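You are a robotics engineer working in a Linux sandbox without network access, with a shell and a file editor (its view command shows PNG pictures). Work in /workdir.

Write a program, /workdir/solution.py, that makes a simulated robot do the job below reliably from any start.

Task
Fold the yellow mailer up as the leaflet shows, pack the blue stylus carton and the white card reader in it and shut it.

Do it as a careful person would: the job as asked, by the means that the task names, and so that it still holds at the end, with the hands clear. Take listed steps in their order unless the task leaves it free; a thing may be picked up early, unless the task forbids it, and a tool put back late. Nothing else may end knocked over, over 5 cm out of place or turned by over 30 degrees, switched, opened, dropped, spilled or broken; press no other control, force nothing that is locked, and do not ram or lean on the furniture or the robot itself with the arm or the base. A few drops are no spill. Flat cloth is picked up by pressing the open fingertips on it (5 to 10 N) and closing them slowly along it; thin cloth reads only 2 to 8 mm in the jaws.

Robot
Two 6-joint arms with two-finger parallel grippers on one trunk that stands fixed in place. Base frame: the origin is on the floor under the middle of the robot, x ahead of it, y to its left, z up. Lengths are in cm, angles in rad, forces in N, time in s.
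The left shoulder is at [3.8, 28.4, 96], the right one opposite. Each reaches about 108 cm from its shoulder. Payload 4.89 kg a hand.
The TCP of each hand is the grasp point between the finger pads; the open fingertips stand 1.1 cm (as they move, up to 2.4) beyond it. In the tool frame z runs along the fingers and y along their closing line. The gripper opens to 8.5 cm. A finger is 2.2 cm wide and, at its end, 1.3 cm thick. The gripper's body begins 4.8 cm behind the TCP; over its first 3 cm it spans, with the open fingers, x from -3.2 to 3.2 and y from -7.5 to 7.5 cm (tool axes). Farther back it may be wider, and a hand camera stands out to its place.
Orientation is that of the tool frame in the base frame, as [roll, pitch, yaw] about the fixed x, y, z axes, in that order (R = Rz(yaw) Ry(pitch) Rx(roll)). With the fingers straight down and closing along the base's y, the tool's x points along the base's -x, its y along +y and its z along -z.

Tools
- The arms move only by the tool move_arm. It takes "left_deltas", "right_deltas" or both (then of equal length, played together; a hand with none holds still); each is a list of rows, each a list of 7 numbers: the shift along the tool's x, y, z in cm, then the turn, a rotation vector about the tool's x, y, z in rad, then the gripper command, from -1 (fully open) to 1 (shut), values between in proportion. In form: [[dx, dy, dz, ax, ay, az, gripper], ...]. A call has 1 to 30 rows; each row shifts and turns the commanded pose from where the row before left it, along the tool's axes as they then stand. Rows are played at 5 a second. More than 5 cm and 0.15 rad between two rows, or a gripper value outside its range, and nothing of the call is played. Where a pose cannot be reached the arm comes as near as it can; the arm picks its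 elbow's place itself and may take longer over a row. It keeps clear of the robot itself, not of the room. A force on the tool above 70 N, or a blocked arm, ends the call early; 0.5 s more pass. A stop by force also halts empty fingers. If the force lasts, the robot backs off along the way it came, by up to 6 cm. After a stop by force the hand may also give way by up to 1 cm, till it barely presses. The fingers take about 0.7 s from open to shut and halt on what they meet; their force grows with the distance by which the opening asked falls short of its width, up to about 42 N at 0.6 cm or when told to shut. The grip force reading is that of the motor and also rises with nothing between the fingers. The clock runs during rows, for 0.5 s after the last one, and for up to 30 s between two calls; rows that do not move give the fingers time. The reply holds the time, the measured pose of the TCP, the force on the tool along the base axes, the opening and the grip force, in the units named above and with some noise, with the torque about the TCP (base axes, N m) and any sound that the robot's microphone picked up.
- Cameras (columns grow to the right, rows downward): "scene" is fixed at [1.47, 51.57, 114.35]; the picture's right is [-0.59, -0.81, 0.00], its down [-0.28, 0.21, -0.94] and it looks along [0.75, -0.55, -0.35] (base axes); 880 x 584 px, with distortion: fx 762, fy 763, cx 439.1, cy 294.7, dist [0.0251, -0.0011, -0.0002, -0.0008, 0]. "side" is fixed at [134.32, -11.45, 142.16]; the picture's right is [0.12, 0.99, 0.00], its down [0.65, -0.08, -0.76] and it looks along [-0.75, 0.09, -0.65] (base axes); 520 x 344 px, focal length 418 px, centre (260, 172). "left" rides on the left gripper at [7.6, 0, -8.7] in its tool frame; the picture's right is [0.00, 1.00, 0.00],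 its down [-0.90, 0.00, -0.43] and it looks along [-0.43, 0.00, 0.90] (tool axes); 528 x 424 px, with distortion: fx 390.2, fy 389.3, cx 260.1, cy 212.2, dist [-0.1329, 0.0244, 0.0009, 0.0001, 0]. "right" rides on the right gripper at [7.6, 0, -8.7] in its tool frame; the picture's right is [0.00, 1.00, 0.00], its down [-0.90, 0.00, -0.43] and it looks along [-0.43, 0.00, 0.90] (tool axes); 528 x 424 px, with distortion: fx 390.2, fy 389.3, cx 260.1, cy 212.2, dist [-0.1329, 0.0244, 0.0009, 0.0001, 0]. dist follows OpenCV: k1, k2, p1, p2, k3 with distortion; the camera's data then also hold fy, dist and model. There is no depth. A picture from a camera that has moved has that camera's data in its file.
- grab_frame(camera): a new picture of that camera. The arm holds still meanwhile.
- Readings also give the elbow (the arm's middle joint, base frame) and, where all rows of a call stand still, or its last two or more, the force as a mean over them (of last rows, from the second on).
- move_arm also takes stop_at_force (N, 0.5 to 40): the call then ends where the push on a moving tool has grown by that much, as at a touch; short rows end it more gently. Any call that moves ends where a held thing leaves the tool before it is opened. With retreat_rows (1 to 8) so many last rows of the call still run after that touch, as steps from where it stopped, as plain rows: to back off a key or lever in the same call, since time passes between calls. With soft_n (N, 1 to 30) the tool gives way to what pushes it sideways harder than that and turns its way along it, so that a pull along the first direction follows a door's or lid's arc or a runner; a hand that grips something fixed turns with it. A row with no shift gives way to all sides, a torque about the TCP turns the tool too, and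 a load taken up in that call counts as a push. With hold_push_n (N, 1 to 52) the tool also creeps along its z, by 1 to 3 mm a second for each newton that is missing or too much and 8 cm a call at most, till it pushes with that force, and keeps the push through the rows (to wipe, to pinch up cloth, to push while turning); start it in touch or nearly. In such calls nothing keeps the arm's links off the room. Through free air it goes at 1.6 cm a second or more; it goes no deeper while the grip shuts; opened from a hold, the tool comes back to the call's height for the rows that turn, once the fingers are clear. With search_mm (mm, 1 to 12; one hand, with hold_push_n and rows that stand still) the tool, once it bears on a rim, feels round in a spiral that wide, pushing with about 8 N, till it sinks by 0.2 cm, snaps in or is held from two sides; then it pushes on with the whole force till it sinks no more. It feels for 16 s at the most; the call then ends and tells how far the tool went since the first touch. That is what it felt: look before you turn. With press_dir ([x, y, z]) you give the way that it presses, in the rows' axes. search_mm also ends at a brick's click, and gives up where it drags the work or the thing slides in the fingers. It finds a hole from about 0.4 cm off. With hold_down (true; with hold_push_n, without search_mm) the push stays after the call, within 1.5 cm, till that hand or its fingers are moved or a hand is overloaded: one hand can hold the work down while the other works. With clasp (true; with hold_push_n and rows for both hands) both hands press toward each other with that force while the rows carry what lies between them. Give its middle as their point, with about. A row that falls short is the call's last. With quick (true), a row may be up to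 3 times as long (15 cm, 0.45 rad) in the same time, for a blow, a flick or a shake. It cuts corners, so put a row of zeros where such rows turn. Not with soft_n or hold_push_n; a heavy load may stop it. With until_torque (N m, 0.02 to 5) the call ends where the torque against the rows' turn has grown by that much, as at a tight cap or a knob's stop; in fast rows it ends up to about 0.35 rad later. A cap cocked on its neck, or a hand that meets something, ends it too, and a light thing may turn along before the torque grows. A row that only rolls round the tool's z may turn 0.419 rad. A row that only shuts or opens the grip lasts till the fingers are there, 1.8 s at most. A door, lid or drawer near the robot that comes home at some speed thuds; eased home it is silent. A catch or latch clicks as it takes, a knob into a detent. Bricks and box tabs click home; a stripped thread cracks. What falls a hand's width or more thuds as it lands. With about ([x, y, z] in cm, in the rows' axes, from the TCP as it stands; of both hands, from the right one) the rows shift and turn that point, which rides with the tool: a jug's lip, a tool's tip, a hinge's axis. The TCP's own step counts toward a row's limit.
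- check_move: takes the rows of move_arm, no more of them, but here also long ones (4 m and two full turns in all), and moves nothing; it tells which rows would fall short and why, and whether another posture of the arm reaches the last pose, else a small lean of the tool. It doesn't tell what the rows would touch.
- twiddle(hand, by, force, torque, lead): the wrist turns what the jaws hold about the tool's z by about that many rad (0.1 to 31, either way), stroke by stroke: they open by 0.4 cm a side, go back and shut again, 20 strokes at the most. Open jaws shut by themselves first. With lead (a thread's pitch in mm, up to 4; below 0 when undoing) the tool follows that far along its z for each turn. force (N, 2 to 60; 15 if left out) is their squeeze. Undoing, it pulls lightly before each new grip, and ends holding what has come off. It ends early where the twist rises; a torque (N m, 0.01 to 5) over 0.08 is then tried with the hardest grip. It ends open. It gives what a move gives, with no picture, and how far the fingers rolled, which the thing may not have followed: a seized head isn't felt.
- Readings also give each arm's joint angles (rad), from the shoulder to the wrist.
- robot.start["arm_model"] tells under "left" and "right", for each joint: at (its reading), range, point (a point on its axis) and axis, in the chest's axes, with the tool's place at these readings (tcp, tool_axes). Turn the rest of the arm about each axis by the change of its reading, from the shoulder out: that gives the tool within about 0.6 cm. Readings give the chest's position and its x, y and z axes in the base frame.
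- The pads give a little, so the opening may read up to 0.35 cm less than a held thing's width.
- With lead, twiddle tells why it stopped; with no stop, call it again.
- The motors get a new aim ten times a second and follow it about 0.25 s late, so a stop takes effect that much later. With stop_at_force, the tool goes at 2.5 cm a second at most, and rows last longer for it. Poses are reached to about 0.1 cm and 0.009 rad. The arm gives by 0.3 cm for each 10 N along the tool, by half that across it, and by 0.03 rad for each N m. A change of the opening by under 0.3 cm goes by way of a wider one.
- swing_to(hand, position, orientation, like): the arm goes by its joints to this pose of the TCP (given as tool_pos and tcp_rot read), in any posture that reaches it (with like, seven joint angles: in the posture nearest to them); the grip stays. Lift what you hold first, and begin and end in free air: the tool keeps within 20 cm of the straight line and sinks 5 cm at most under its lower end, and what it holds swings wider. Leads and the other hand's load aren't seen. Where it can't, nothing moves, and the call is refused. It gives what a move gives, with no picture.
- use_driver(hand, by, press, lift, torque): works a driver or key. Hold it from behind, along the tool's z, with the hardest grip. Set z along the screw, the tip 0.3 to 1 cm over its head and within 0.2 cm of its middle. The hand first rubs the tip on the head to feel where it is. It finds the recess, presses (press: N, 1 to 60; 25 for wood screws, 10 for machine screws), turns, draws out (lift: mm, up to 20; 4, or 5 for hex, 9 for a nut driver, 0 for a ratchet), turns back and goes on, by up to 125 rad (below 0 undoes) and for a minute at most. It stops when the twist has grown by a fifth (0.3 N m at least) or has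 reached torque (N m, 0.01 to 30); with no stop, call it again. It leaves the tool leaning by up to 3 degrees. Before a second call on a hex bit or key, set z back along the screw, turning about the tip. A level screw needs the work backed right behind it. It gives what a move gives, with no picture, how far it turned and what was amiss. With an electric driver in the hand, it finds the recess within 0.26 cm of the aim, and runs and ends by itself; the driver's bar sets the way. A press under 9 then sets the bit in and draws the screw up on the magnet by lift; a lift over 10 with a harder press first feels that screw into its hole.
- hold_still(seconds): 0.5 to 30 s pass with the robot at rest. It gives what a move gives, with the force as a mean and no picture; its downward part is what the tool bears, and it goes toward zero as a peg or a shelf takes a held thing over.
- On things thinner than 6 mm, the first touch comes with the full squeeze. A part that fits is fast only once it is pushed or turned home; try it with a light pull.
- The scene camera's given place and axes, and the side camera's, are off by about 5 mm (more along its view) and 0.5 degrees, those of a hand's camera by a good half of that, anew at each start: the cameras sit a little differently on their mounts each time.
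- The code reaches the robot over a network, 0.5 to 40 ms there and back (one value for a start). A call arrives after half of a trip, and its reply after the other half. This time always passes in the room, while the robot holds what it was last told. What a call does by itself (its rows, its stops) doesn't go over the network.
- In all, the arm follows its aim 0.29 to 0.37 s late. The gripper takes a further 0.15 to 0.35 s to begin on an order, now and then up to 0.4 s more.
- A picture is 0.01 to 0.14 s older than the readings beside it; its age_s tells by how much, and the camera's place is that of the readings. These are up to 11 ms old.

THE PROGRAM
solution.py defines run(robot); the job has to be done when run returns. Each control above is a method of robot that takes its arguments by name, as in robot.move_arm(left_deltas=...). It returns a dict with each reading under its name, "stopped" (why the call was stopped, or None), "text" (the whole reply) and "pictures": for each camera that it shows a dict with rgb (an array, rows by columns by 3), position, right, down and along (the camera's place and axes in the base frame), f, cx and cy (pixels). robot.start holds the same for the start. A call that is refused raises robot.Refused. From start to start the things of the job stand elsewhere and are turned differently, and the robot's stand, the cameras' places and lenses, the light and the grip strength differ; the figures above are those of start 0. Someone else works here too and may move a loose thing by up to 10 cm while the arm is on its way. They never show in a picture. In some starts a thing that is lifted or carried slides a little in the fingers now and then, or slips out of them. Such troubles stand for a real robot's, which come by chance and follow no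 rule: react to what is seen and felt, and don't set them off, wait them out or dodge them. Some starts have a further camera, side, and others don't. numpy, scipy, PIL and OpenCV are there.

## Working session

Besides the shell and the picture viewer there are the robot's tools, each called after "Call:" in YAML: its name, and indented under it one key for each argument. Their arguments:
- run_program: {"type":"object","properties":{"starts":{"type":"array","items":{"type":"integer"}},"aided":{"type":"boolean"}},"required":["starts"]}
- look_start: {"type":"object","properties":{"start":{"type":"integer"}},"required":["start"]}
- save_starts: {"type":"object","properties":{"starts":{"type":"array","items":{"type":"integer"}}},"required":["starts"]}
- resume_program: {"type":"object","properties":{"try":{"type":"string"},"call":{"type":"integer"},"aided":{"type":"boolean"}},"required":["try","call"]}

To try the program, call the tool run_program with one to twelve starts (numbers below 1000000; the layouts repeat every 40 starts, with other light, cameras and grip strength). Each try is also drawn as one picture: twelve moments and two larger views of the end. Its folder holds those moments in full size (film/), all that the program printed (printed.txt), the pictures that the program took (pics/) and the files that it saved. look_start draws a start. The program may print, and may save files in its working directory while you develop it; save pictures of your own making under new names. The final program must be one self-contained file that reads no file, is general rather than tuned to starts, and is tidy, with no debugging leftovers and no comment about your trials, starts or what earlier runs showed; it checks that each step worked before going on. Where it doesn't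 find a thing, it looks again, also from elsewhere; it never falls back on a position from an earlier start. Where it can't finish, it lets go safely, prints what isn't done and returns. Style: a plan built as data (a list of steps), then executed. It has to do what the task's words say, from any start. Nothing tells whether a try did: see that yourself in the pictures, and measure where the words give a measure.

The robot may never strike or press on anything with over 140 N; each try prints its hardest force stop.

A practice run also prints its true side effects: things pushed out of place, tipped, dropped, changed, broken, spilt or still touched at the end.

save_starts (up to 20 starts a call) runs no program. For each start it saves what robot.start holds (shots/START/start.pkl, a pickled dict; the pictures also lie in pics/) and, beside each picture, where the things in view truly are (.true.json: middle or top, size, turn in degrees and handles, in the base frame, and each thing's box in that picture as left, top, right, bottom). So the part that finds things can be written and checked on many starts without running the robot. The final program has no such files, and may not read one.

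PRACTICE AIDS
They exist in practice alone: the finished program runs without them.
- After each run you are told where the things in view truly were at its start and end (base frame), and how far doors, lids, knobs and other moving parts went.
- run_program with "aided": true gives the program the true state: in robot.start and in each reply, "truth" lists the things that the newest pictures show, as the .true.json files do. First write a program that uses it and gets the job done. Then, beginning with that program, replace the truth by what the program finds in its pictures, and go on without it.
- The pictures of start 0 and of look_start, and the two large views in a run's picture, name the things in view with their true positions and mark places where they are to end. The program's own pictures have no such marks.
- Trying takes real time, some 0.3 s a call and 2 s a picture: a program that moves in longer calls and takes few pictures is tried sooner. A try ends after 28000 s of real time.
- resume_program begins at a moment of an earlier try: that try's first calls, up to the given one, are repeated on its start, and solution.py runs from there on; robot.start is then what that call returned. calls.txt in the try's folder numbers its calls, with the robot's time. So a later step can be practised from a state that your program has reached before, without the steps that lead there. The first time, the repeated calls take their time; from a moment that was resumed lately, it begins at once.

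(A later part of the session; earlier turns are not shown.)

```bash
cd /workdir && cmp solution.py dev/sol_062.py && echo same; wc -l src/*.py solution.py; ls runs | tail -15; cat runs/062_start73/printed.txt | head -80
```

```text
same
   265 src/a_geom.py
   117 src/b_rig.py
   484 src/c_eyes.py
  1034 src/d_job.py
    42 src/dev_truth.py
  1900 solution.py
  3842 total
060_start54
061_start48
061_start53
061_start62
061_start67
062_start68
062_start69
062_start70
062_start71
062_start72
062_start73
062_start74
062_start75
062_start76
062_start77
pack the stylus carton: stopped in row 10 (right hand): the held thing left the tool; the commanded pose is now the measured one
Stopped. Not done: tuck the lid in; press it home.
```

```bash
cd /workdir && cat src/d_job.py
```

```text
# ---------------------------------------------------------------- working at the mailer

REST = {side: viewing(vec(0, 2, 2), lean(10, -8, 55, side), 46.5) for side in NAME}
OVER_TRAY = viewing(vec(0, -0.5, 2), lean(0, 12), 36)
RIGHT_ARM_BASE = vec(6, -42)
EASY_REACH, FULL_REACH = 89, 108
USUAL_TABLE_HEIGHT = 75
VIEW_SLACK = 8  # a hand may fall this far short of a place from which it only looks
LIFTED = 17  # a flap folded this far has room for a finger under it


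def reach_to(point):
    return norm(point[:2] - RIGHT_ARM_BASE)


def holding(point, R, width):
    """The pose with the lower fingertip corner on the flat card."""
    rise = abs(R[2, 0]) * PAD_WIDTH / 2 + abs(R[2, 1]) * (width / 2 + PAD_THICK)
    return tips_at(vec(*point, CARD + rise), R, width)


def above_table(pose, gap=0.15):
    """The pose drawn back so far that the shut fingertips clear the table by gap."""
    lowest = (pose.p + pose.R[:, 2] * tip_reach(0))[2] - tip_extent(pose.R, Z)
    return shifted(pose, pose.R[:, 2] * max(0, gap - lowest) / pose.R[2, 2])


def side_wall(side):
    return ("outer", side), ("top", side), ("inner", side)


class Station:
    """The robot at the table: what it knows of the mailer, and moves in the mailer's frame."""

    def __init__(self, robot):
        self.rig = Rig(robot)
        self.eyes = Eyes(self.rig)
        self.corner = None  # the table's corner nearest to the robot
        self.bench = None  # the blank as it should lie for the work
        self.mailer = None
        self.places = {}  # where the things were last seen
        self.stowed = {}  # the same in the mailer's frame, for those seen in its tray
        self.carried = set()  # the things that have been on their way to the tray
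        self.jolted = False  # whether the lid has been worked on since the last look into the tray
        self.holder = None  # the hand that last took hold of the mailer
        self.pinches = dict.fromkeys(NAME, 0)  # how often each wing has been squeezed

    def fold(self, name):
        return self.mailer.folds[name]

    def rolled(self, side):
        outer, top, inner = map(self.fold, side_wall(side))
        return outer > 80 and top + inner > 145

    def on_face(self, folds, name, radius, along, R):
        return tips_on(*self.mailer.refolded(folds).spot(name, radius, along), R)

    def aim(self, side):
        return self.mailer.to_own(self.rig.aim[side])

    def in_base(self, side, path):
        return {side: [self.mailer.to_base(pose) for pose in path]}

    def travel(self, side, *path, speed=FAST):
        self.rig.travel(self.in_base(side, path), speed)

    def stroke(self, side, path, speed=SLOW):
        stopped = self.rig.play(self.in_base(side, path), speed)
        if stopped:
            raise Failed(stopped)

    def ease(self, side, *path):
        """Moves where nothing should be, ready to stop at a touch."""
        if self.rig.feel(self.in_base(side, path), 10):
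            raise Failed("something is in the way")

    def rest(self, *sides):
        paths = {}
        for side in sides:
            aim, goal = self.rig.aim[side], self.bench.to_base(REST[side])
            if norm(aim.p - goal.p) > 0.5:
                paths[side] = [shifted(aim, Z * max(0, self.bench.origin[2] + 14 - aim.p[2])), goal]
        if paths:
            self.rig.travel(paths, slack=VIEW_SLACK)

    def overlook(self, points, back):
        """Pictures of these points of the table from high up, one for each hand named."""
        R = turn(Z, -90) @ lean(0, back)
        self.rig.travel({side: [shifted(self.rig.aim[side], 4 * Z), viewing(point, R, 55)]
                         for side, point in points.items()}, slack=VIEW_SLACK)
        return [self.eyes.view(side) for side in points]

    def glance(self, side, expected=None):
        """Looks at the mailer with the hand that is free."""
        self.rest(side)
        seen = self.eyes.refit([self.eyes.view(side)], self.mailer, expected or {})
        if not seen:
            raise Failed("the mailer is not to be seen")
        self.mailer = seen

    def look(self, expected=None):
        """Looks with both hands at the mailer, and at the things that lie near it."""
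        self.rest(LEFT, RIGHT)
        views = [self.eyes.view(side) for side in NAME]
        seen = self.eyes.refit(views, self.mailer, expected or {})
        if not seen:
            views = self.overlook({s: self.bench.origin + (6, -14 * s, 0) for s in NAME}, 14)
            seen = self.eyes.refit(views, self.mailer, expected or {})
        if not seen:
            raise Failed("the mailer is not to be seen")
        self.mailer = seen
        for item in self.crowding(seen.footprint(), 14):
            place = self.places[item]
            self.places[item] = spotted(views, item, seen.origin, place.middle, 12) or place

    def crowding(self, keep_off, room):
        """The things on the table that are nearer than room to these points."""
        tree = cKDTree(keep_off)
        return [item for item, place in self.places.items()
                if item not in self.stowed and tree.query(footprint(item, place))[0].min() < room]

    def land(self, side, pose, force):
        """Sets a hand down from just above pose and lets it go on pressing."""
        self.ease(side, shifted(pose, 0.8 * Z))
        self.stroke(side, [shifted(pose, -0.25 * Z)], 2 * CREEP)
        self.keep_down(side, force)
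        self.rig.bearing = side

    def keep_down(self, side, force):
        self.rig.push_down(side, force, hold_down=True)
        self.rig.adopt(side)

    def confirm_hold(self, side):
        """Looks with the free hand whether the mailer still lay where the other one took it."""
        before, self.holder = self.mailer, side
        self.glance(-side)
        if not self.mailer.lies_as(before, 1, 5):
            raise Failed("the mailer has moved")

    def hold(self, side, point, R, width=OPEN):
        """Holds the blank down with both fingertips of a hand."""
        pose, clear = holding(point, R, width), 5 if self.fold("front") > 9 else 2
        self.travel(side, shifted(pose, 14 * Z), shifted(pose, clear * Z))
        self.land(side, pose, 35)
        self.confirm_hold(side)

    def let_go(self, side):
        """Takes the weight off a hand that presses down."""
        self.stroke(side, [shifted(self.aim(side), 4.5 * Z)] * 3, BRISK)
        self.rig.adopt(side)

    def leave(self, side):
        """Lets go of the tray's rim and moves off to that side."""
        self.let_go(side)
        self.travel(side, shifted(self.aim(side), vec(6 * side, 0, 5)))

    def clamp(self, side):
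        """Grips a rolled side wall and presses the tray down by it."""
        grip = tips_at((8.5 * side, -2, 3), lean(0, -17, 0, side))
        self.travel(side, opened(drawn_back(grip, 11), 3), opened(drawn_back(grip, 4.5), 3))
        self.ease(side, opened(grip, 3))
        self.stroke(side, [grip] * 5)
        self.keep_down(side, 20)
        self.confirm_hold(side)

    def unclamp(self, side):
        self.stroke(side, [opened(self.aim(side), 3)] * 4)
        self.travel(side, drawn_back(self.aim(side), 7), speed=BRISK)

    def put_back(self):
        """Sets what the right hand still carries down where it was taken."""
        self.rig.adopt(RIGHT)
        if self.rig.has_grip():
            down, up = opened(self.rig.taken_at, 0), self.rig.aim[RIGHT]
            above = shifted(down, (up.p[2] - down.p[2]) * Z)
            self.rig.play({RIGHT: [up, above, shifted(down, 2 * Z)]}, 3)
            self.rig.feel({RIGHT: [down, down]}, 5)
        self.rig.taken_at = None

    def withdraw(self):
        """Lets go and draws both hands back along their fingers, the one that holds down last."""
        self.rig.bearing = None
        if self.rig.taken_at:
            self.put_back()
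        for side in sorted(NAME, key=lambda side: side == self.holder):
            self.rig.adopt(side)
            pose = opened(self.rig.aim[side], min(OPEN, self.rig.pose(side).width + 1.5))
            if pose.p[2] < USUAL_TABLE_HEIGHT + 25:
                self.rig.play({side: [pose] * 4 + [drawn_back(pose, 9)]}, BRISK)


# ---------------------------------------------------------------- laying out

class Layout(Station):
    """Finds the blank and the things, and slides them to where both hands can work."""

    def survey(self):
        """Looks over the table from high up for the blank, the table's corner and the things."""
        for ahead in (62, 70, 55):
            middle = vec(ahead, 4, USUAL_TABLE_HEIGHT)
            views = self.overlook({side: middle - 17 * side * Y for side in NAME}, 14)
            blank = self.eyes.find_blank(views, Mailer(middle - 4 * Y, 0))
            corner = table_corner(views, blank.origin) if blank else None
            if corner is not None:
                break
        else:
            raise Failed("the blank is not to be seen")
        self.mailer, self.corner = blank, corner
        inset = ramp(corner[0], (41, 46), (19.5, 18))
        self.bench = Mailer((corner[0] + inset, corner[1], blank.origin[2]), -90)
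        self.search(ITEMS)

    def search(self, items):
        """Looks over the table, from one place after another, until it has seen these things."""
        missing = list(items)
        for offset in ((50, -22), (36, -14), (60, -10), (58, -34), (25, 4)):
            point = vec(*(self.corner + offset), self.bench.origin[2])
            views = self.overlook({RIGHT: point}, ramp(reach_to(point), (92, 110), (-5, -20)))
            for item in list(missing):
                if place := spotted(views, item, self.mailer.origin, point + item.size[2] * Z, 28):
                    self.places[item] = place
                    missing.remove(item)
            if not missing:
                return
        raise Failed(f"the {missing[0].name} is not to be seen")

    def has_found_all(self):
        return len(self.places) == len(ITEMS)

    def find(self, item):
        """Looks at a thing from close by; where it is not, looks over the table for it."""
        for _ in range(4):
            middle = vec(*self.places[item].middle[:2], self.bench.origin[2] + item.size[2])
            pose = viewing(middle, self.reaching(middle, 94), 36)
            self.rig.travel({RIGHT: [pose]}, slack=VIEW_SLACK)
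            place = spotted([self.eyes.view(RIGHT)], item, self.mailer.origin, middle, 12)
            if not place:
                self.search([item])
                continue
            self.places[item] = place
            if norm(place.middle - middle) < 5:
                return place
        raise Failed(f"the {item.name} is not to be seen")

    def lies_square(self, slack=1.0):
        """Whether the mailer is at the bench, with the table under the places to hold it down."""
        holds = [self.mailer.point(vec(10.5 * side, -5.5, 0))[:2] - self.corner
                 for side in NAME if not self.rolled(LEFT)]
        return (self.mailer.lies_as(self.bench, 1.5 * slack, 4 * slack)
                and all(ahead - abs(aside) > 1.6 - 0.3 * slack for ahead, aside in holds))

    def next_slide(self):
        """The mailer's poses on the next leg to the bench: first across, then turning."""
        middle, yaw = vec(0, 6, 0), self.mailer.yaw
        start, end = self.mailer.point(middle), self.bench.point(middle)
        swing = np.clip(wrap(self.bench.yaw - yaw), -65, 65) * (norm(end - start) < 5)
        return [Mailer(start + share * (end - start) - turn(Z, yaw + share * swing) @ middle,
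                       yaw + share * swing, self.mailer.folds) for share in np.linspace(0, 1.2, 13)]

    def sliding_tips(self, heading):
        """Where the fingertips bear on the mailer to slide it, while it is turned by heading."""
        if max(self.mailer.folds.values()) > LIFTED:
            points = {side: self.mailer.spot(("top", side), 0.35, -1.5)[0] if self.rolled(side)
                      else vec(11.5 * side, -0.8, CARD) for side in NAME}
            return {side: tips_on(points[side], Z, lean(8, -12, 0, side)) for side in NAME}
        pairs = [((11.5, 0), (-11.5, 0)), ((11, 8), (-11, -2)), ((6.5, 14), (-7, -7)),
                 ((0, 16), (0, -7.5)), ((-6.5, 14), (7, -7)), ((-11, 8), (11, -2))]
        pair = max(pairs + [pair[::-1] for pair in pairs],
                   key=lambda pair: heading[1, :2] @ unit(np.subtract(*pair)))
        return {side: tips_at(vec(*point, CARD), heading.T @ turn(Z, -90) @ UPRIGHT)
                for side, point in zip((LEFT, RIGHT), pair)}

    def slide(self, poses):
        """Slides the mailer along these poses under the fingertips of both hands."""
        tips, first, last = self.sliding_tips(poses[len(poses) // 2].R), poses[0], poses[-1]

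        def paths(*stages):
            return {side: [at.to_base(shifted(tips[side], height * Z)) for at, height in stages]
                    for side in NAME}

        self.rig.travel(paths((first, 12), (first, 2.5)))
        if not self.rig.feel(paths((first, -2)), 5):
            raise Failed("the mailer is not where it was seen")
        level = np.mean([first.to_own(self.rig.pose(side)).p[2] - tips[side].p[2] for side in NAME])
        self.rig.play(paths(*((at, level - 0.5) for at in (first, *poses, last))), 1.2)
        self.rig.travel(paths((last, 3)), BRISK)
        self.mailer = poses[-3]

    def lay_square(self):
        for _ in range(8):
            if self.lies_square():
                return
            self.make_room(np.vstack([at.footprint() for at in self.next_slide()[::2]]), 1.5)
            self.slide(self.next_slide())
            self.look()

    def calibrate(self):
        """Feels the table's height and learns from the flat blank how the cameras sit."""
        views, levels = [], []
        self.rest(LEFT, RIGHT)
        for side in NAME:
            views.append(self.eyes.view(side))
            for twist, distance in ((100, 32), (10, 25), (-80, 32)):
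                pose = viewing(vec(8 * side, 6, 0), lean(0, 5, twist, side), distance)
                self.rig.travel(self.in_base(side, [pose]), slack=VIEW_SLACK)
                views.append(self.eyes.view(side))
            tips = tips_at((2 * side, 2, 0), UPRIGHT)
            self.travel(side, shifted(tips, 10 * Z), shifted(tips, 2.5 * Z))
            if not self.rig.feel(self.in_base(side, [shifted(tips, -2 * Z)]), 4, 0.3):
                raise Failed("the table is not where it was seen")
            levels.append(self.rig.pose(side).p[2] - tip_reach(0) - CARD)
            self.rest(side)
        if np.ptp(levels) > 0.35:
            raise Failed("the hands felt different heights")
        self.bench.origin[2] = self.mailer.origin[2] = np.mean(levels)
        for item, place in self.places.items():
            place.middle[2] = np.mean(levels) + item.size[2]
        self.mailer = self.eyes.calibrate(views, self.mailer)

    def reaching(self, point, lean_from):
        """An orientation for the right hand at point, leaning out as far as the reach needs."""
< truncated lines 324-710 >
...ht / 2) * R[:, 2], R @ lean(0, 0, 90), width)
        self.grasp(CARTON, self.mailer.to_base(pose), 2.2)
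        self.rig.travel({RIGHT: [shifted(self.rig.aim[RIGHT], 4 * Z)]}, BRISK)
        return True

    def bring_over(self, item, v, R, height):
        """Carries a thing to above its place in the tray; gives the pose in which to let it go."""
        self.glance(LEFT)
        self.carried.add(item)
        goal = opened(tips_at((0, v, CARD + height), R, self.rig.taken_at.width), 0)
        way = [(21.5, 7 - v, 3), (16.5, 2 - v, 7), (13, -0.7, 7), (0, -0.7, 7)]
        way = [shift for shift in way if shift[0] < norm(self.aim(RIGHT).p[:2]) + 2]
        try:  # between the lid's wing and the table's edge, so that nothing can fall to the floor
            self.travel(RIGHT, *(shifted(goal, vec(*shift)) for shift in way), speed=3)
        finally:
            self.places[item] = self.places[item]._replace(middle=self.rig.pose(RIGHT).p)
        self.check_grip(item)
        return goal

    def release(self, goal):
        """Lowers the held thing to goal, or until it touches, and opens the fingers a little."""
        self.rig.feel(self.in_base(RIGHT, [shifted(goal, 1.2 * Z), goal, goal]), 5)
        loose = opened(self.aim(RIGHT), self.rig.taken_at.width + 0.6)
        self.rig.taken_at = None
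        self.stroke(RIGHT, [loose] * 4)
        self.travel(RIGHT, shifted(loose, vec(0, -0.3, 7)), shifted(loose, vec(0, -3, 12)),
                    speed=BRISK)

    def carton_into_tray(self):
        grip = 0.6
        if not (CARTON in self.carried and self.take_from_wall(grip)):
            self.pick_up(CARTON, False, 0, grip)
        goal = self.bring_over(CARTON, -0.8, lean(0, 0, 90), 1.6)
        depth = tip_reach(CARTON.size[1]) + grip
        offset = carton_offset(self.eyes.view(RIGHT), self.rig.pose(RIGHT), depth)
        if offset is None or abs(offset) > 2.5:
            raise Failed("the carton sits badly in the fingers")
        goal = shifted(goal, -offset * X)
        self.travel(RIGHT, shifted(goal, vec(0, -0.3, 6.5)), speed=BRISK)
        self.release(goal)

    def centre_carton(self):
        """Draws the carton to the middle of the tray, clear of where wings and tuck flap go."""
        u, v, z = self.stowed[CARTON].middle
        rim = tips_on(vec(-7.6, -2.5, 6.05), Z, lean(32, -10, 90, LEFT))
        self.travel(LEFT, shifted(rim, vec(-4, -2, 9)), shifted(rim, 2 * Z))
        self.land(LEFT, rim, 25)
        touch = self.mailer.to_base(tips_on(vec(u + 1.5, max(v, -2.4), z), Z, lean(10, -15)))
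        way = self.mailer.R @ vec(-u - 0.15 * np.sign(u), max(0, -1.5 - v), 0)
        self.drag(CARTON, touch, [share * way for share in np.linspace(0, 1, 5)])
        self.rest(RIGHT)
        self.leave(LEFT)
        self.glance(RIGHT)

    def nudge_carton(self):
        """Pushes the carton toward the front wall, to leave room for the reader behind it."""
        def pushing(v, height):
            return tips_at((0, v + 1.05, height), lean(0, -17), 5)

        behind = min(3, self.stowed[CARTON].middle[1] + 2.6)
        self.travel(RIGHT, pushing(-1, 12), pushing(behind, 6), speed=BRISK)
        self.ease(RIGHT, pushing(behind, 1))
        self.stroke(RIGHT, [pushing(0.3, 1)] * 2, 0.4)
        self.travel(RIGHT, pushing(1, 1), pushing(-1, 12), speed=BRISK)

    def carton_room(self):
        """How far the carton in the tray keeps from where the wings and the tuck flap come down."""
        (u, v, _), yaw = self.stowed[CARTON]
        across, deep, _ = np.abs(turn(Z, yaw)) @ CARTON.size / 2
        return min(7.55 - abs(u) - across, 4.7 + v - deep)

    def settle_carton(self):
        if not self.inspect(CARTON):
            raise Failed("the carton is not in the tray")
        if self.carton_room() < 0.45:
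            self.centre_carton()
            self.inspect(CARTON)

    def carton_lies_clear(self):
        return CARTON in self.stowed and not self.jolted and self.carton_room() > 0.25

    def pack_carton(self):
        if not (CARTON in self.carried and self.inspect(CARTON)):
            self.carton_into_tray()
        self.settle_carton()
        if CARTON in self.stowed:
            self.nudge_carton()
            self.inspect(CARTON)

    def carton_is_packed(self):
        return self.carton_lies_clear() and self.stowed[CARTON].middle[1] < -1

    def sweep_tray(self):
        """Passes in over the right wall, to lay down what has slipped in and stands on its end."""
        over, *inside = (tips_at((u, 1.8, height), lean(0, -17))
                         for u, height in ((8.9, 6.7), (6.5, 6.7), (5.5, 5.5), (-1, 5.5)))
        self.travel(RIGHT, shifted(over, vec(0, -2, 7)), shifted(over, 2 * Z))
        self.ease(RIGHT, over, *inside)
        self.travel(RIGHT, shifted(inside[-1], vec(0, -2, 7)), speed=BRISK)

    def pack_reader(self):
        if READER in self.carried:
            self.sweep_tray()
            if self.inspect(READER):
                return
        self.pick_up(READER, True, -17, 0.7)
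        goal = self.bring_over(READER, 2.5, lean(0, -17), 0.8)
        self.travel(RIGHT, shifted(goal, vec(0, -0.5, 6.5)), speed=BRISK)
        self.release(goal)
        self.inspect(READER)

    def reader_is_packed(self):
        return READER in self.stowed


# ---------------------------------------------------------------- shutting

class Shutting(Station):
    """Folds the lid's wings and tuck flap and brings the lid down."""

    def astride_lid(self, side, u, height, behind, width, out):
        """Fingers astride the upright lid from the side, the rear one this far behind it."""
        point, normal = self.mailer.spot("lid", height, side * u)
        R = self.mailer.placing("lid")[0] @ turn(X, -90) @ lean(out, 0, 90, side)
        return tips_at(point + normal * (behind - width / 2), R, width)

    def steady(self, side):
        """Holds the tray down by the outer rim of a side wall, clear of the lid."""
        pose = tips_at((9.4 * side, -0.3, 5.95), lean(17, 0, 90, side), 6.5)
        self.travel(side, shifted(pose, vec(6 * side, 0, 8)), shifted(pose, 2 * Z))
        self.land(side, pose, 30)
        self.confirm_hold(side)

    def fold_tuck(self, side):
        """Bends the tuck flap forward while the other hand pinches the lid below it."""
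        def pinching(u, width):
            return self.astride_lid(-side, u, 1.9, (width - CARD) / 2, width, 70)

        def pushing(angle):
            R = lean(10, ramp(angle, (80, 130), (0, -12)), 90, side)
            return self.on_face({"tuck": angle}, "tuck", 3.4, 1.5 * side, R)

        self.travel(-side, shifted(pinching(20, 4), 8 * Z), pinching(15, 4))
        self.travel(-side, pinching(6.5, 4), speed=BRISK)
        self.stroke(-side, [pinching(6.5, 0)] * 5)
        self.confirm_hold(-side)
        start, end = min(self.fold("tuck") - 22, 30), 122
        first, last = pushing(start), pushing(40)
        self.travel(side, shifted(first, vec(14 * side, 0, 6)), shifted(first, 4 * Z), first)
        self.stroke(side, [pushing(a) for a in (*span(start, end, 8), end)])
        self.stroke(side, [pushing(a) for a in span(end, 40, 15)] + [shifted(last, 3 * Z)], BRISK)
        self.travel(side, shifted(last, vec(14 * side, 0, 4)))
        self.stroke(-side, [pinching(6.5, 4)] * 4)
        self.travel(-side, pinching(16, 4), shifted(pinching(18, 4), 4 * Z), speed=BRISK)

    def fold_wing(self, side):
        """Turns a wing in with a fingertip, then squeezes it toward the lid to set the crease."""
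        name, outward = ("wing", side), side * X

        def pushing(angle):
            R = lean(47, ramp(angle, (0, 60), (18, 0)), 90, side)
            return self.on_face({name: angle}, name, 3.5, 5.1, R)

        def astride(u, behind, width):
            return self.astride_lid(side, u, 3.7, behind, width, 48)

        self.clamp(-side)
        start, self.jolted = self.fold(name) - 30, True
        first = pushing(start)
        self.travel(side, shifted(first, 9 * (outward + Z)), shifted(first, 4 * outward))
        if self.rig.feel(self.in_base(side, map(pushing, span(start, 130, 8))), 14):
            raise Failed("the wing has caught on the finger")
        self.stroke(side, [shifted(pushing(130), 6 * outward), astride(12.5, 0.9, 4)], BRISK)
        self.stroke(side, [astride(5.2, 0.9, 4)])
        gap = max(0.5, 0.95 - 0.15 * self.pinches[side])
        self.pinches[side] += 1
        self.stroke(side, [astride(5.2, 0, gap)] * 5 + [astride(5.2, 0, 6.2)] * 3, 0.35)
        self.travel(side, astride(5.2, 0.8, 7), astride(15, 0.8, 7), speed=BRISK)
        self.travel(side, shifted(astride(17, 0.8, 7), 6 * Z))
        self.rest(side)
        self.unclamp(-side)

    def shut(self, side):
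        """One finger brings the lid down while the other guides the tuck flap in."""
        def closing(tilt):
            wall = ramp(tilt, (0, 20), (self.fold("back"), 90))
            mailer = self.mailer.refolded({"back": wall, "lid": tilt + 90 - wall,
                                           "tuck": ramp(tilt, (48, 56), (52, 112))})
            lid = mailer.spot("lid", 7.4, 1.5 * side)[0]
            tuck = mailer.spot("tuck", 2.9, 1.5 * side)[0]
            slope = np.degrees(np.arctan2(tuck[2] - lid[2], lid[1] - tuck[1]))
            back = np.clip(slope + ramp(tilt, (47, 51), (4, 0)), -30, ramp(tilt, (0, 40), (6, 18)))
            width = min(8.3, norm(lid - tuck) + ramp(tilt, (44, 48, 66, 74), (3.3, 0, 0, 2.5)))
            middle = lid + vec(0, -cos(back), sin(back)) * width / 2
            return tips_at(middle, lean(0, back, 90, side), width)

        self.steady(-side)
        start = min(self.fold("lid") + self.fold("back") - 100, 30)
        first = closing(start)
        self.travel(side, shifted(first, vec(12 * side, 0, 7)), shifted(first, 6 * Z), first)
        tucking = (*span(44, 48, 0.6), 48, *span(48, 56, 0.5), *span(56, 90, 3))
        for tilts, force in ((span(start, 44, 5), 10), (tucking, 35)):
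            if self.rig.feel(self.in_base(side, map(closing, tilts)), force, 0.5):
                raise Failed("the lid has caught on something")
        self.rig.push_down(side, 15, rows=20)
        self.let_go(side)
        self.rest(side)
        self.leave(-side)

    def press_lid(self, side):
        """Presses a lid home whose flaps are already in."""
        pose = tips_on(self.mailer.spot("lid", 8.3)[0], Z, lean(0, -10))
        self.travel(side, shifted(pose, 6 * Z), shifted(pose, 1.5 * Z))
        self.rig.feel(self.in_base(side, [shifted(pose, -4 * Z)]), 12)
        self.rig.push_down(side, 20, rows=30)
        self.let_go(side)

    def is_shut(self):
        return self.fold("back") + self.fold("lid") > 179


class Job(Folding, Packing, Shutting):
    """All the work. Each piece starts from what was last seen, so that it can be repeated."""


# ---------------------------------------------------------------- the plan

def ears(side, angle):
    return {("front ear", side): angle, ("back ear", side): angle}


def both(name, angle):
    return {(name, side): angle for side in NAME}


def rolled_wall(side):
    return dict(zip(side_wall(side), (90, 85, 95))) | ears(side, 90)


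# "usual" holds the angles at which a step leaves the creases that it bends. It is done when
# those under "least" are seen folded that far and its check, if it has one, holds.
Step = namedtuple("Step", "title action usual least check", defaults=({}, {}, None))
SAGGED = {"front": 76, "back": 72}
LID_UP = {"back": 85, "lid": 0}
SHUT = {"front": 85, "back": 90, "lid": 90, "tuck": 88}
TRIES = 4

PLAN = [
    Step("find the blank and the things", Job.survey, check=Job.has_found_all),
    Step("lay the blank square", Job.lay_square, check=Job.lies_square),
    Step("take its measure", Job.calibrate, check=lambda job: job.eyes.calibrated),
    Step("clear room around it", Job.clear_bench, check=Job.bench_is_clear),
    Step("raise the front wall", Job.raise_front,
         usual={"front": 86} | both("front ear", -30), least={"front": 80}),
    Step("raise the back wall", Job.raise_back,
         usual={"front": 84, "back": 84, "lid": 0, "tuck": 15} | both("back ear", -10),
         least={"back": 79}),
    Step("turn the right ears in", lambda job: job.turn_ears(RIGHT),
         usual=SAGGED | ears(RIGHT, 81), least=ears(RIGHT, 70)),
    Step("turn the left ears in", lambda job: job.turn_ears(LEFT),
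         usual=SAGGED | ears(LEFT, 81), least=ears(LEFT, 70)),
    Step("roll the left wall over its ears", lambda job: job.roll_first_side(LEFT),
         usual=rolled_wall(LEFT), check=lambda job: job.rolled(LEFT)),
    Step("roll the right wall over its ears", lambda job: job.roll_second_side(RIGHT),
         usual=rolled_wall(RIGHT), check=lambda job: job.rolled(RIGHT)),
    Step("pack the stylus carton", Job.pack_carton, check=Job.carton_is_packed),
    Step("pack the card reader", Job.pack_reader, check=Job.reader_is_packed),
    Step("fold the tuck flap", lambda job: job.fold_tuck(LEFT),
         usual=LID_UP | {"tuck": 62}, least={"tuck": 52}),
    Step("fold the left wing", lambda job: job.fold_wing(LEFT),
         usual=LID_UP | {("wing", LEFT): 92}, least={("wing", LEFT): 86}),
    Step("fold the right wing", lambda job: job.fold_wing(RIGHT),
         usual=LID_UP | {("wing", RIGHT): 92}, least={("wing", RIGHT): 86}),
    Step("see that the carton is clear of the flaps", Job.settle_carton,
         check=Job.carton_lies_clear),
    Step("tuck the lid in", lambda job: job.shut(RIGHT), usual=SHUT, least={"lid": 65, "tuck": 80}),
    Step("press it home", lambda job: job.press_lid(RIGHT), usual=SHUT, check=Job.is_shut),
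]


def is_done(job, step):
    return (all(job.fold(name) >= angle for name, angle in step.least.items())
            and (step.check is None or step.check(job)))


def work(job, step):
    if job.eyes.calibrated:
        job.get_ready()
    step.action(job)


def review(job, step):
    if job.mailer:
        job.look(step.usual)


def attempt(job, step, part):
    """Runs a part of a step; after a mishap it lets go and says so. Tells whether it went well."""
    try:
        part(job, step)
    except (Failed, job.rig.robot.Refused) as mishap:
        print(f"{step.title}: {mishap}")
        job.withdraw()
        return False
    return True


def carry_out(job, step):
    """Does a step, looks at the outcome, and tries again; tells whether it came right."""
    for _ in range(TRIES):
        if is_done(job, step):
            return True
        attempt(job, step, work)
        if not any(attempt(job, step, review) for _ in range(2)):
            return False
    return is_done(job, step)


def run(robot):
    job = Job(robot)
    for number, step in enumerate(PLAN):
        if not carry_out(job, step):
            print(f"Stopped. Not done: {'; '.join(rest.title for rest in PLAN[number:])}.")
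            return
    print("The mailer is folded, packed and shut.")
```

```bash
cd /workdir && sed -n 320,715p src/d_job.py
```

```text
        self.mailer = self.eyes.calibrate(views, self.mailer)

    def reaching(self, point, lean_from):
        """An orientation for the right hand at point, leaning out as far as the reach needs."""
        ahead, aside = point[:2] - RIGHT_ARM_BASE
        beyond = np.clip(reach_to(point), lean_from, FULL_REACH) - lean_from
        return turn(Z, np.degrees(np.arctan2(aside, ahead)) - 90) @ lean(0, -2.25 * beyond)

    def awkwardness(self, middle):
        """How far a thing here is beyond the right hand's easy reach or too near the raised lid."""
        wing = self.bench.point(vec(12.5, 6, 0))
        return max(reach_to(middle) - EASY_REACH, 21 - norm(middle[:2] - wing[:2]))

    def way_aside(self, item, keep_off, room):
        """Shifts that take a thing, round what is in its way, to a free and handy place."""
        middle, shape = self.places[item].middle[:2], footprint(item, self.places[item])
        other = next(cKDTree(footprint(*pair)) for pair in self.places.items() if pair[0] != item)
        mailer, keep_off = cKDTree(self.mailer.footprint()), cKDTree(keep_off)

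        def gaps(shift):
            """To the other thing, the mailer, the table's edge and the limit of reach."""
            moved = shape + shift
            return vec(other.query(moved)[0].min(), mailer.query(moved)[0].min(),
                       ((moved - self.corner) @ unit(vec(1, 1))).min(),
                       105 - reach_to(middle + shift))

        def drawback(shift):
            lacks = vec(4.5 - other.query(shape + shift)[0].min(),
                        room + 1.5 - keep_off.query(shape + shift)[0].min(),
                        middle[1] + shift[1] - self.corner[1] + 8,
                        self.awkwardness(middle + shift) + 1.5)
            return np.maximum(0, lacks) @ (10, 10, 10, 15)

        least = np.minimum(2, gaps((0, 0)) - 0.2)
        frontier, ways = [(0.0, [(0, 0)])], {}
        while frontier and frontier[0][0] < 50:
            length, way = heapq.heappop(frontier)
            if way[-1] not in ways and (gaps(way[-1]) >= least).all():
                ways[way[-1]] = length + drawback(way[-1]), way
                for step in itertools.product((-2, 0, 2), repeat=2):
                    longer = way + [tuple(np.add(way[-1], step))]
                    heapq.heappush(frontier, (length + norm(step), longer))
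        return [vec(*shift, 0) for shift in min(ways.values())[1]]

    def drag(self, item, touch, way):
        """Sets the fingertips on a thing and draws it along by the shifts in way."""
        self.rig.travel({RIGHT: [drawn_back(touch, 11), shifted(touch, 5 * Z)]})
        met = self.rig.feel({RIGHT: [shifted(touch, -1.0 * Z)]}, 3)
        above = self.rig.pose(RIGHT).p[2] - touch.p[2]
        if not met or above > 2:
            raise Failed(f"the {item.name} is not where it was seen")
        pressed = shifted(touch, (above - 0.4) * Z)
        self.rig.play({RIGHT: [shifted(pressed, shift) for shift in (way[0], *way, way[-1])]}, 1.0)
        lifted = shifted(touch, way[-1] + 2 * Z)
        self.rig.travel({RIGHT: [lifted, drawn_back(lifted, 10)]})

    def draw_aside(self, item, keep_off, room):
        middle, yaw = self.places[item]
        if norm((middle - self.mailer.origin)[:2]) < TRAY_RADIUS:
            raise Failed(f"the {item.name} lies on the mailer")
        half = turn(Z, yaw) @ X * (item.size[0] / 2 - 1.5)
        top = min((middle + share * half for share in span(-1, 1, 0.25)),
                  key=lambda spot: norm(spot - middle) + 10 * max(102, reach_to(spot)))
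        way = self.way_aside(item, keep_off, room)
        farthest = max((top + shift for shift in way), key=reach_to)
        self.drag(item, tips_on(top, Z, self.reaching(farthest, 88)), way)
        self.places[item] = Place(middle + way[-1], yaw)

    def make_room(self, keep_off, room):
        for item in self.crowding(keep_off, room):
            self.rest(LEFT)
            self.find(item)
            if item in self.crowding(keep_off, room):
                self.draw_aside(item, np.vstack([keep_off, self.bench.footprint()]), max(room, 5))
                self.find(item)
            self.look()

    def clear_bench(self):
        self.make_room(self.mailer.footprint(), 6)

    def bench_is_clear(self):
        return not self.crowding(self.mailer.footprint(), 3.5)

    def get_ready(self):
        """Puts right what someone may have moved since the mailer was laid out."""
        if not self.lies_square(3.5):
            self.lay_square()
        if not self.rolled(RIGHT):
            self.make_room(self.mailer.footprint(), 3)


# ---------------------------------------------------------------- folding the tray

class Folding(Station):
    """Raises the walls. One hand holds the blank down while the other bends the card."""

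    def at_edge(self, name, angle, along, R, press, depth=0.0):
        """The pose with the side of the fingertips against a flap's free edge."""
        edge, out = self.mailer.refolded({name: angle}).edge(name, along)
        outward = R[:, 0] * np.sign(R[:, 0] @ vec(*PANELS[name].out, 0))
        return tips_at(edge - press * out + depth * R[:, 2] + outward * PAD_WIDTH / 2, R)

    def pry(self, side, name, along, R, top):
        """Lifts a flat flap by the friction of a fingertip that presses against its edge."""
        if self.fold(name) >= LIFTED:
            return
        start = 0 if self.fold(name) < 9 else self.fold(name) - 5

        def at(angle, press):
            return self.at_edge(name, angle, along, R, press)

        self.travel(side, shifted(at(start, -1), 9 * Z), shifted(at(start, -1), 2.5 * Z))
        self.travel(side, at(start, -1), speed=SLOW)
        self.stroke(side, [at(start, 0.7)] * 3, 0.3)
        arc = [*(start + vec(1.5, 3, 5, 7.5)), *span(start + 10, top, 4), top]
        self.stroke(side, [at(a, ramp(a - start, (0, 10), (0.7, 0.95))) for a in arc]
                    + [at(top, -0.8), at(top, -3)])
        self.glance(side, {name: 28})
        if self.fold(name) < LIFTED:
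            raise Failed("the flap did not come up")

    def overfold(self, side, at, start, end, times):
        """Bends a wall far past upright, so that it springs back to about upright."""
        for _ in range(times):
            self.stroke(side, [at(a) for a in span(start, 130, 6)], 1.2)
            self.stroke(side, [at(a) for a in (*span(130, end, 5), end, end)])
            self.stroke(side, [at(a) for a in span(end, 76, 8)], BRISK)
            start = 76

    def raise_front(self):
        def hooking(angle):
            press = ramp(angle, (45, 60), (0.25, 0))
            return above_table(self.at_edge("front", angle, 3.2, lean(0, -30), press, 1.4))

        def pushing(angle):
            R = lean(ramp(angle, (90, 150), (0, 8)), ramp(angle, (140, 170), (-30, -18)))
            return self.on_face({"front": angle}, "front", 4.3, 3.2, R)

        self.hold(LEFT, (-1, 2.8), lean(0, 25))
        self.pry(RIGHT, "front", 3.2, lean(), 75)
        start = min(self.fold("front"), 55)
        before = shifted(hooking(start), -1.8 * Y)
        self.travel(RIGHT, shifted(before, 8 * Z), shifted(before, 4 * Z))
        self.travel(RIGHT, before, speed=BRISK)
        self.stroke(RIGHT, [hooking(a) for a in span(start, 58, 4)])
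        self.overfold(RIGHT, pushing, 62, 164, 2)
        self.travel(RIGHT, shifted(pushing(76), vec(2, -3, 3)), shifted(pushing(76), vec(9, -3, 6)))
        self.rest(RIGHT)
        self.let_go(LEFT)

    def swing_back_up(self, back_hold):
        """Takes the tuck flap between the fingers and swings lid and back wall up by it."""
        R, gap, depth = lean(0, 0, 90, LEFT), 5.5, 2.3

        def hooking(angle):
            edge, out = self.mailer.refolded({"tuck": angle}).edge("tuck", 2)
            press = ramp(angle, (60, 85), (0.25, 0))
            return tips_at(edge - press * out - depth * Z - Y * gap / 2, R, gap)

        def pinching(angle):
            mailer = self.mailer.refolded({"back": angle, "lid": 0, "tuck": max(0, 86 - angle)})
            point, normal = mailer.spot("tuck", PANELS["tuck"].length - depth + 0.2, 2)
            return tips_at(point - normal * CARD / 2, mailer.placing("tuck")[0] @ turn(X, -90) @ R)

        self.hold(RIGHT, (0.5, 0.5), lean(30, 0, 90), 4)
        self.pry(LEFT, "tuck", 0, lean(), 75)
        start = self.fold("tuck")
        before = shifted(hooking(start), 1.1 * Y)
        self.travel(LEFT, shifted(before, 12 * Z), shifted(before, 5 * Z))
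        self.travel(LEFT, before, speed=BRISK)
        self.stroke(LEFT, [hooking(a) for a in span(start, 86, 4)])
        self.stroke(LEFT, [between(hooking(86), pinching(0), min(1, share))
                           for share in span(0.3, 1.7, 0.25)])
        self.let_go(RIGHT)
        self.travel(RIGHT, shifted(back_hold, 3 * Z), shifted(back_hold, 1.5 * Z))
        self.land(RIGHT, back_hold, 35)
        self.stroke(LEFT, [pinching(a) for a in (*span(0, 130, 4), 130, *span(130, 72, 6))], 1.7)
        self.stroke(LEFT, [opened(pinching(72), 5)] * 5)
        self.travel(LEFT, shifted(self.aim(LEFT), 6 * Z), shifted(self.aim(LEFT), vec(-18, -6, 8)))
        self.glance(LEFT, {"front": self.fold("front"), "back": 58, "tuck": 15})
        if self.fold("back") < 45:
            raise Failed("the back wall did not come up")

    def raise_back(self):
        def pushing(angle):
            R = lean(ramp(angle, (70, 110), (22, 10)),
                     ramp(angle, (55, 90, 110, 140, 165), (28, 20, 15, 0, -5)), 0, LEFT)
            radius = ramp(angle, (70, 110, 130), (15, 7, 4.5))
            return self.on_face({"back": angle}, "back", radius, 0, R)

        back_hold = (14.2, 1), lean(40, 0, 90), 6
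        if self.fold("back") < 45:
            self.swing_back_up(holding(*back_hold))
        else:
            self.hold(RIGHT, *back_hold)
        start = min(self.fold("back"), 80) - 10
        first, last = pushing(start), pushing(72)
        self.travel(LEFT, shifted(first, vec(-18, -3, 6)), shifted(first, -14 * X), first)
        self.overfold(LEFT, pushing, start, 162, 3)
        self.travel(LEFT, shifted(last, 0.5 * Y), shifted(last, vec(-18, 0.5, 3)))
        self.rest(LEFT)
        self.let_go(RIGHT)

    def straddle(self, side):
        self.hold(side, (10.5 * side, -0.8), lean(0, -10))

    def turn_ear(self, name):
        end, side = name

        def pushing(angle):
            if end == "back ear":
                R = lean(ramp(angle, (-10, 30, 70), (42, 31, 17)),
                         ramp(angle, (-50, 0, 30, 70), (12, 3, -9, -21)),
                         ramp(angle, (10, 90), (80, 0)), side)
            else:
                R = lean(ramp(angle, (60, 140), (20, 0)),
                         ramp(angle, (-50, 0, 60, 140), (-15, -20, -15, -8)), 0, side)
            height = ramp(angle, (20, 85), (1.9, 2.8))
            along = height if end == "back ear" else -height
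            return above_table(self.on_face({name: angle}, name, 3.4, along, R), 0.6)

        angles = span(self.fold(name) - 20, 160, 7)
        self.travel(side, drawn_back(pushing(angles[0]), 9), pushing(angles[0]))
        self.rig.feel(self.in_base(side, [pushing(a) for a in (*angles, 160)]), 12, 1.0)
        reached = min(angles, key=lambda a: norm(pushing(a).p - self.aim(side).p))
        self.stroke(side, [pushing(a) for a in span(reached, min(reached, 70), 10)], BRISK)
        self.travel(side, shifted(drawn_back(self.aim(side), 9), side * X))

    def turn_ears(self, side):
        self.straddle(-side)
        for name in (("front ear", side), ("back ear", side)):
            if self.fold(name) < 70:
                self.turn_ear(name)
        self.rest(side)
        self.let_go(-side)

    def set_upright(self, side):
        """Pushes front and back wall back to upright; turning the ears makes them sag."""
        def front(angle):
            return self.on_face({"front": angle}, "front", 4.3, 3 * side, lean(10, -30, 0, side))

        def back(angle):
            R = lean(10, ramp(angle, (60, 100), (32, 10)), 0, side)
            return self.on_face({"back": angle}, "back", 14.5, 3 * side, R)

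        start = min(60, self.fold("back") - 11)
        self.travel(side, shifted(front(55), 10 * Z), front(55))
        self.stroke(side, [front(a) for a in (*span(55, 97, 6), 97, 70)])
        self.travel(side, shifted(front(70), vec(4 * side, 0, 9)),
                    shifted(back(90), vec(20 * side, 0, 3)),
                    shifted(back(start), 16 * side * X), back(start))
        self.stroke(side, [back(a) for a in (*span(start, 100, 3), 100, 74)], BRISK)
        self.travel(side, shifted(back(74), vec(19 * side, 0, 3)))

    def roll(self, side):
        """Raises a side wall over the ears and bends its inner half down into the tray."""
        outer, top, inner = side_wall(side)

        def folds(rise, curl):
            first = ramp(curl, (30, 130, 180), (0, 20, 90))
            return {outer: rise, top: first, inner: curl - first}

        def curl_at(rise):
            return ramp(rise, (50, 88), (58, 70))

        def lifting(rise):
            R = lean(ramp(rise, (0, 30), (35, 28)), 0, ramp(rise, (30, 68), (90, 0)), side)
            radius, along = ramp(rise, (25, 72), (1.7, 3.3)), ramp(rise, (30, 70), (-2.4, 0))
            return above_table(self.on_face(folds(rise, curl_at(rise)), inner, radius, along, R))

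        def bending(rise, curl, spare):
            """One finger bends the inner wall while the other backs the outer one."""
            point = self.mailer.refolded(folds(rise, curl)).spot(inner, 3.6)[0]
            R = lean(min(28, 0.6 * (180 - curl)), 0, 0, side)
            R = R @ turn(Y, ramp(rise, (72, 86), (0, -9)))
            across = -side * R[:, 1]
            width = (8.97 + spare - side * point[0]) / abs(across[0]) * ramp(rise, (72, 80), (0, 1))
            return tips_at(point + across * width / 2, R, width)

        if self.fold(outer) < 35:
            self.pry(side, inner, -2.4, lean(0, 0, 90, side), 70)
            before = shifted(lifting(0), 5 * side * X)
            self.travel(side, shifted(before, 10 * Z), shifted(before, 4 * Z))
            self.travel(side, before, speed=BRISK)
            self.stroke(side, [lifting(a) for a in span(0, 72, 4)], 0.8)
            curl = 74
            path = [bending(a, curl_at(a), ramp(a, (80, 88), (2, 0.8))) for a in span(74, 88, 2)]
        else:  # the wall has been rolled and has sprung back
            curl, path = np.clip(self.fold(top) + self.fold(inner) - 20, 74, 95), []
            before = shifted(bending(88, curl, 0.8), 6 * side * X)
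            self.travel(side, shifted(before, 10 * Z), before)
        path += [bending(ramp(c, (70, 100), (88, 90)), c, ramp(c, (85, 105), (0.8, 0)))
                 for c in (*span(curl, 180, 4), 180, 180)]
        self.stroke(side, path, 0.5)

    def lock(self, side):
        """With the fingers astride the rolled wall, presses its tab home with the palm."""
        def astride(height, width):
            return opened(tips_at((8.5 * side, 2.6, height), lean(0, -40, 0, side), 1.0), width)

        clicks = self.rig.clicks
        self.stroke(side, [opened(self.aim(side), 1.25)] * 2
                    + [astride(2.6, 1.25), astride(1.9, 1.25)] + [astride(1.9, 0.85)] * 4, 1.0)
        for width, force in ((0.85, 20), (0.85, 30), (0.85, 42), (0, 30), (1.4, 40), (0.85, 42)):
            self.rig.push_down(side, force, width, rows=8)
            if self.rig.clicks > clicks and force > 40:
                break
        self.rig.adopt(side)
        self.stroke(side, [opened(shifted(self.aim(side), height * Z), width) for height, width
                           in ((0.5, 1.5), (1.5, 1.5), (2, 1.5), (2, 3), (2, 3))])
        self.travel(side, shifted(self.aim(side), vec(0, -3, 6)), speed=BRISK)

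    def roll_first_side(self, side):
        self.straddle(-side)
        self.set_upright(side)
        self.glance(side, {"front": 86, "back": 85})
        self.roll(side)
        self.lock(side)
        self.rest(side)
        self.let_go(-side)

    def roll_second_side(self, side):
        self.clamp(-side)
        self.roll(side)
        self.lock(side)
        self.rest(side)
        self.unclamp(-side)


# ---------------------------------------------------------------- packing

class Packing(Layout):
    """Lays the carton along the front of the tray and the reader behind it."""

    def inspect(self, item):
        """Looks into the tray for a thing; tells whether it lies there."""
        self.rest(LEFT)
        self.travel(RIGHT, OVER_TRAY)
        view, middle = self.eyes.view(RIGHT), self.mailer.origin + (CARD + item.size[2]) * Z
        place = spotted([view], item, middle, middle, TRAY_RADIUS - 0.5)
        if item == CARTON and carton_hides_rim(view, self.mailer):
            place = None
        self.stowed.pop(item, None)
        self.jolted = False
        if place:
            self.places[item] = place
            self.stowed[item] = Place(self.mailer.R.T @ (place.middle - self.mailer.origin),
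                                      wrap(place.yaw - self.mailer.yaw, 180))
        return place is not None

    def check_grip(self, item):
        if not self.rig.has_grip():
            raise Failed(f"the {item.name} is not in the fingers")

    def grasp(self, item, pose, room):
        """Comes down round a thing, shuts the fingers on it and checks that they have it."""
        wide = opened(pose, min(OPEN, pose.width + room))
        self.rig.travel({RIGHT: [shifted(wide, 12 * Z), shifted(wide, 3.5 * Z)]})
        if self.rig.feel({RIGHT: [wide]}, 6):
            raise Failed(f"the {item.name} has moved")
        self.rig.play({RIGHT: [opened(pose, 0)] * 6}, SLOW)
        self.rig.adopt(RIGHT)
        self.rig.taken_at = pose
        self.check_grip(item)

    def pick_up(self, item, by_ends, back, grip):
        """Takes a thing by its ends or its sides, with the fingertips grip above the table."""
        place = self.find(item)
        for _ in range(3):
            if self.awkwardness(place.middle) > 0:
                self.draw_aside(item, self.mailer.footprint(), 6)
                place = self.find(item)
        if self.awkwardness(place.middle) > 2:
            raise Failed(f"the {item.name} is out of reach")
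        R = turn(Z, wrap(place.yaw + 90 * by_ends, 180) - 90) @ lean(0, back)
        width = item.size[0 if by_ends else 1]
        self.grasp(item, tips_at(place.middle + (grip - item.size[2]) * Z, R, width), 3)
        self.rig.travel({RIGHT: [shifted(self.rig.aim[RIGHT], 2 * Z)]}, BRISK)
        self.check_grip(item)

    def take_from_wall(self, grip):
        """Takes the carton again if it has slipped onto the right wall; tells whether it had."""
        views = []
        for pose in (OVER_TRAY, REST[RIGHT]):
            self.travel(RIGHT, pose)
            views.append(self.eyes.view(RIGHT))
        if not (found := propped_carton(views, self.mailer)):
            return False
        middle, R = found
        _, width, height = CARTON.size
        pose = tips_at(middle + (grip - height / 2) * R[:, 2], R @ lean(0, 0, 90), width)
        self.grasp(CARTON, self.mailer.to_base(pose), 2.2)
        self.rig.travel({RIGHT: [shifted(self.rig.aim[RIGHT], 4 * Z)]}, BRISK)
        return True

    def bring_over(self, item, v, R, height):
```

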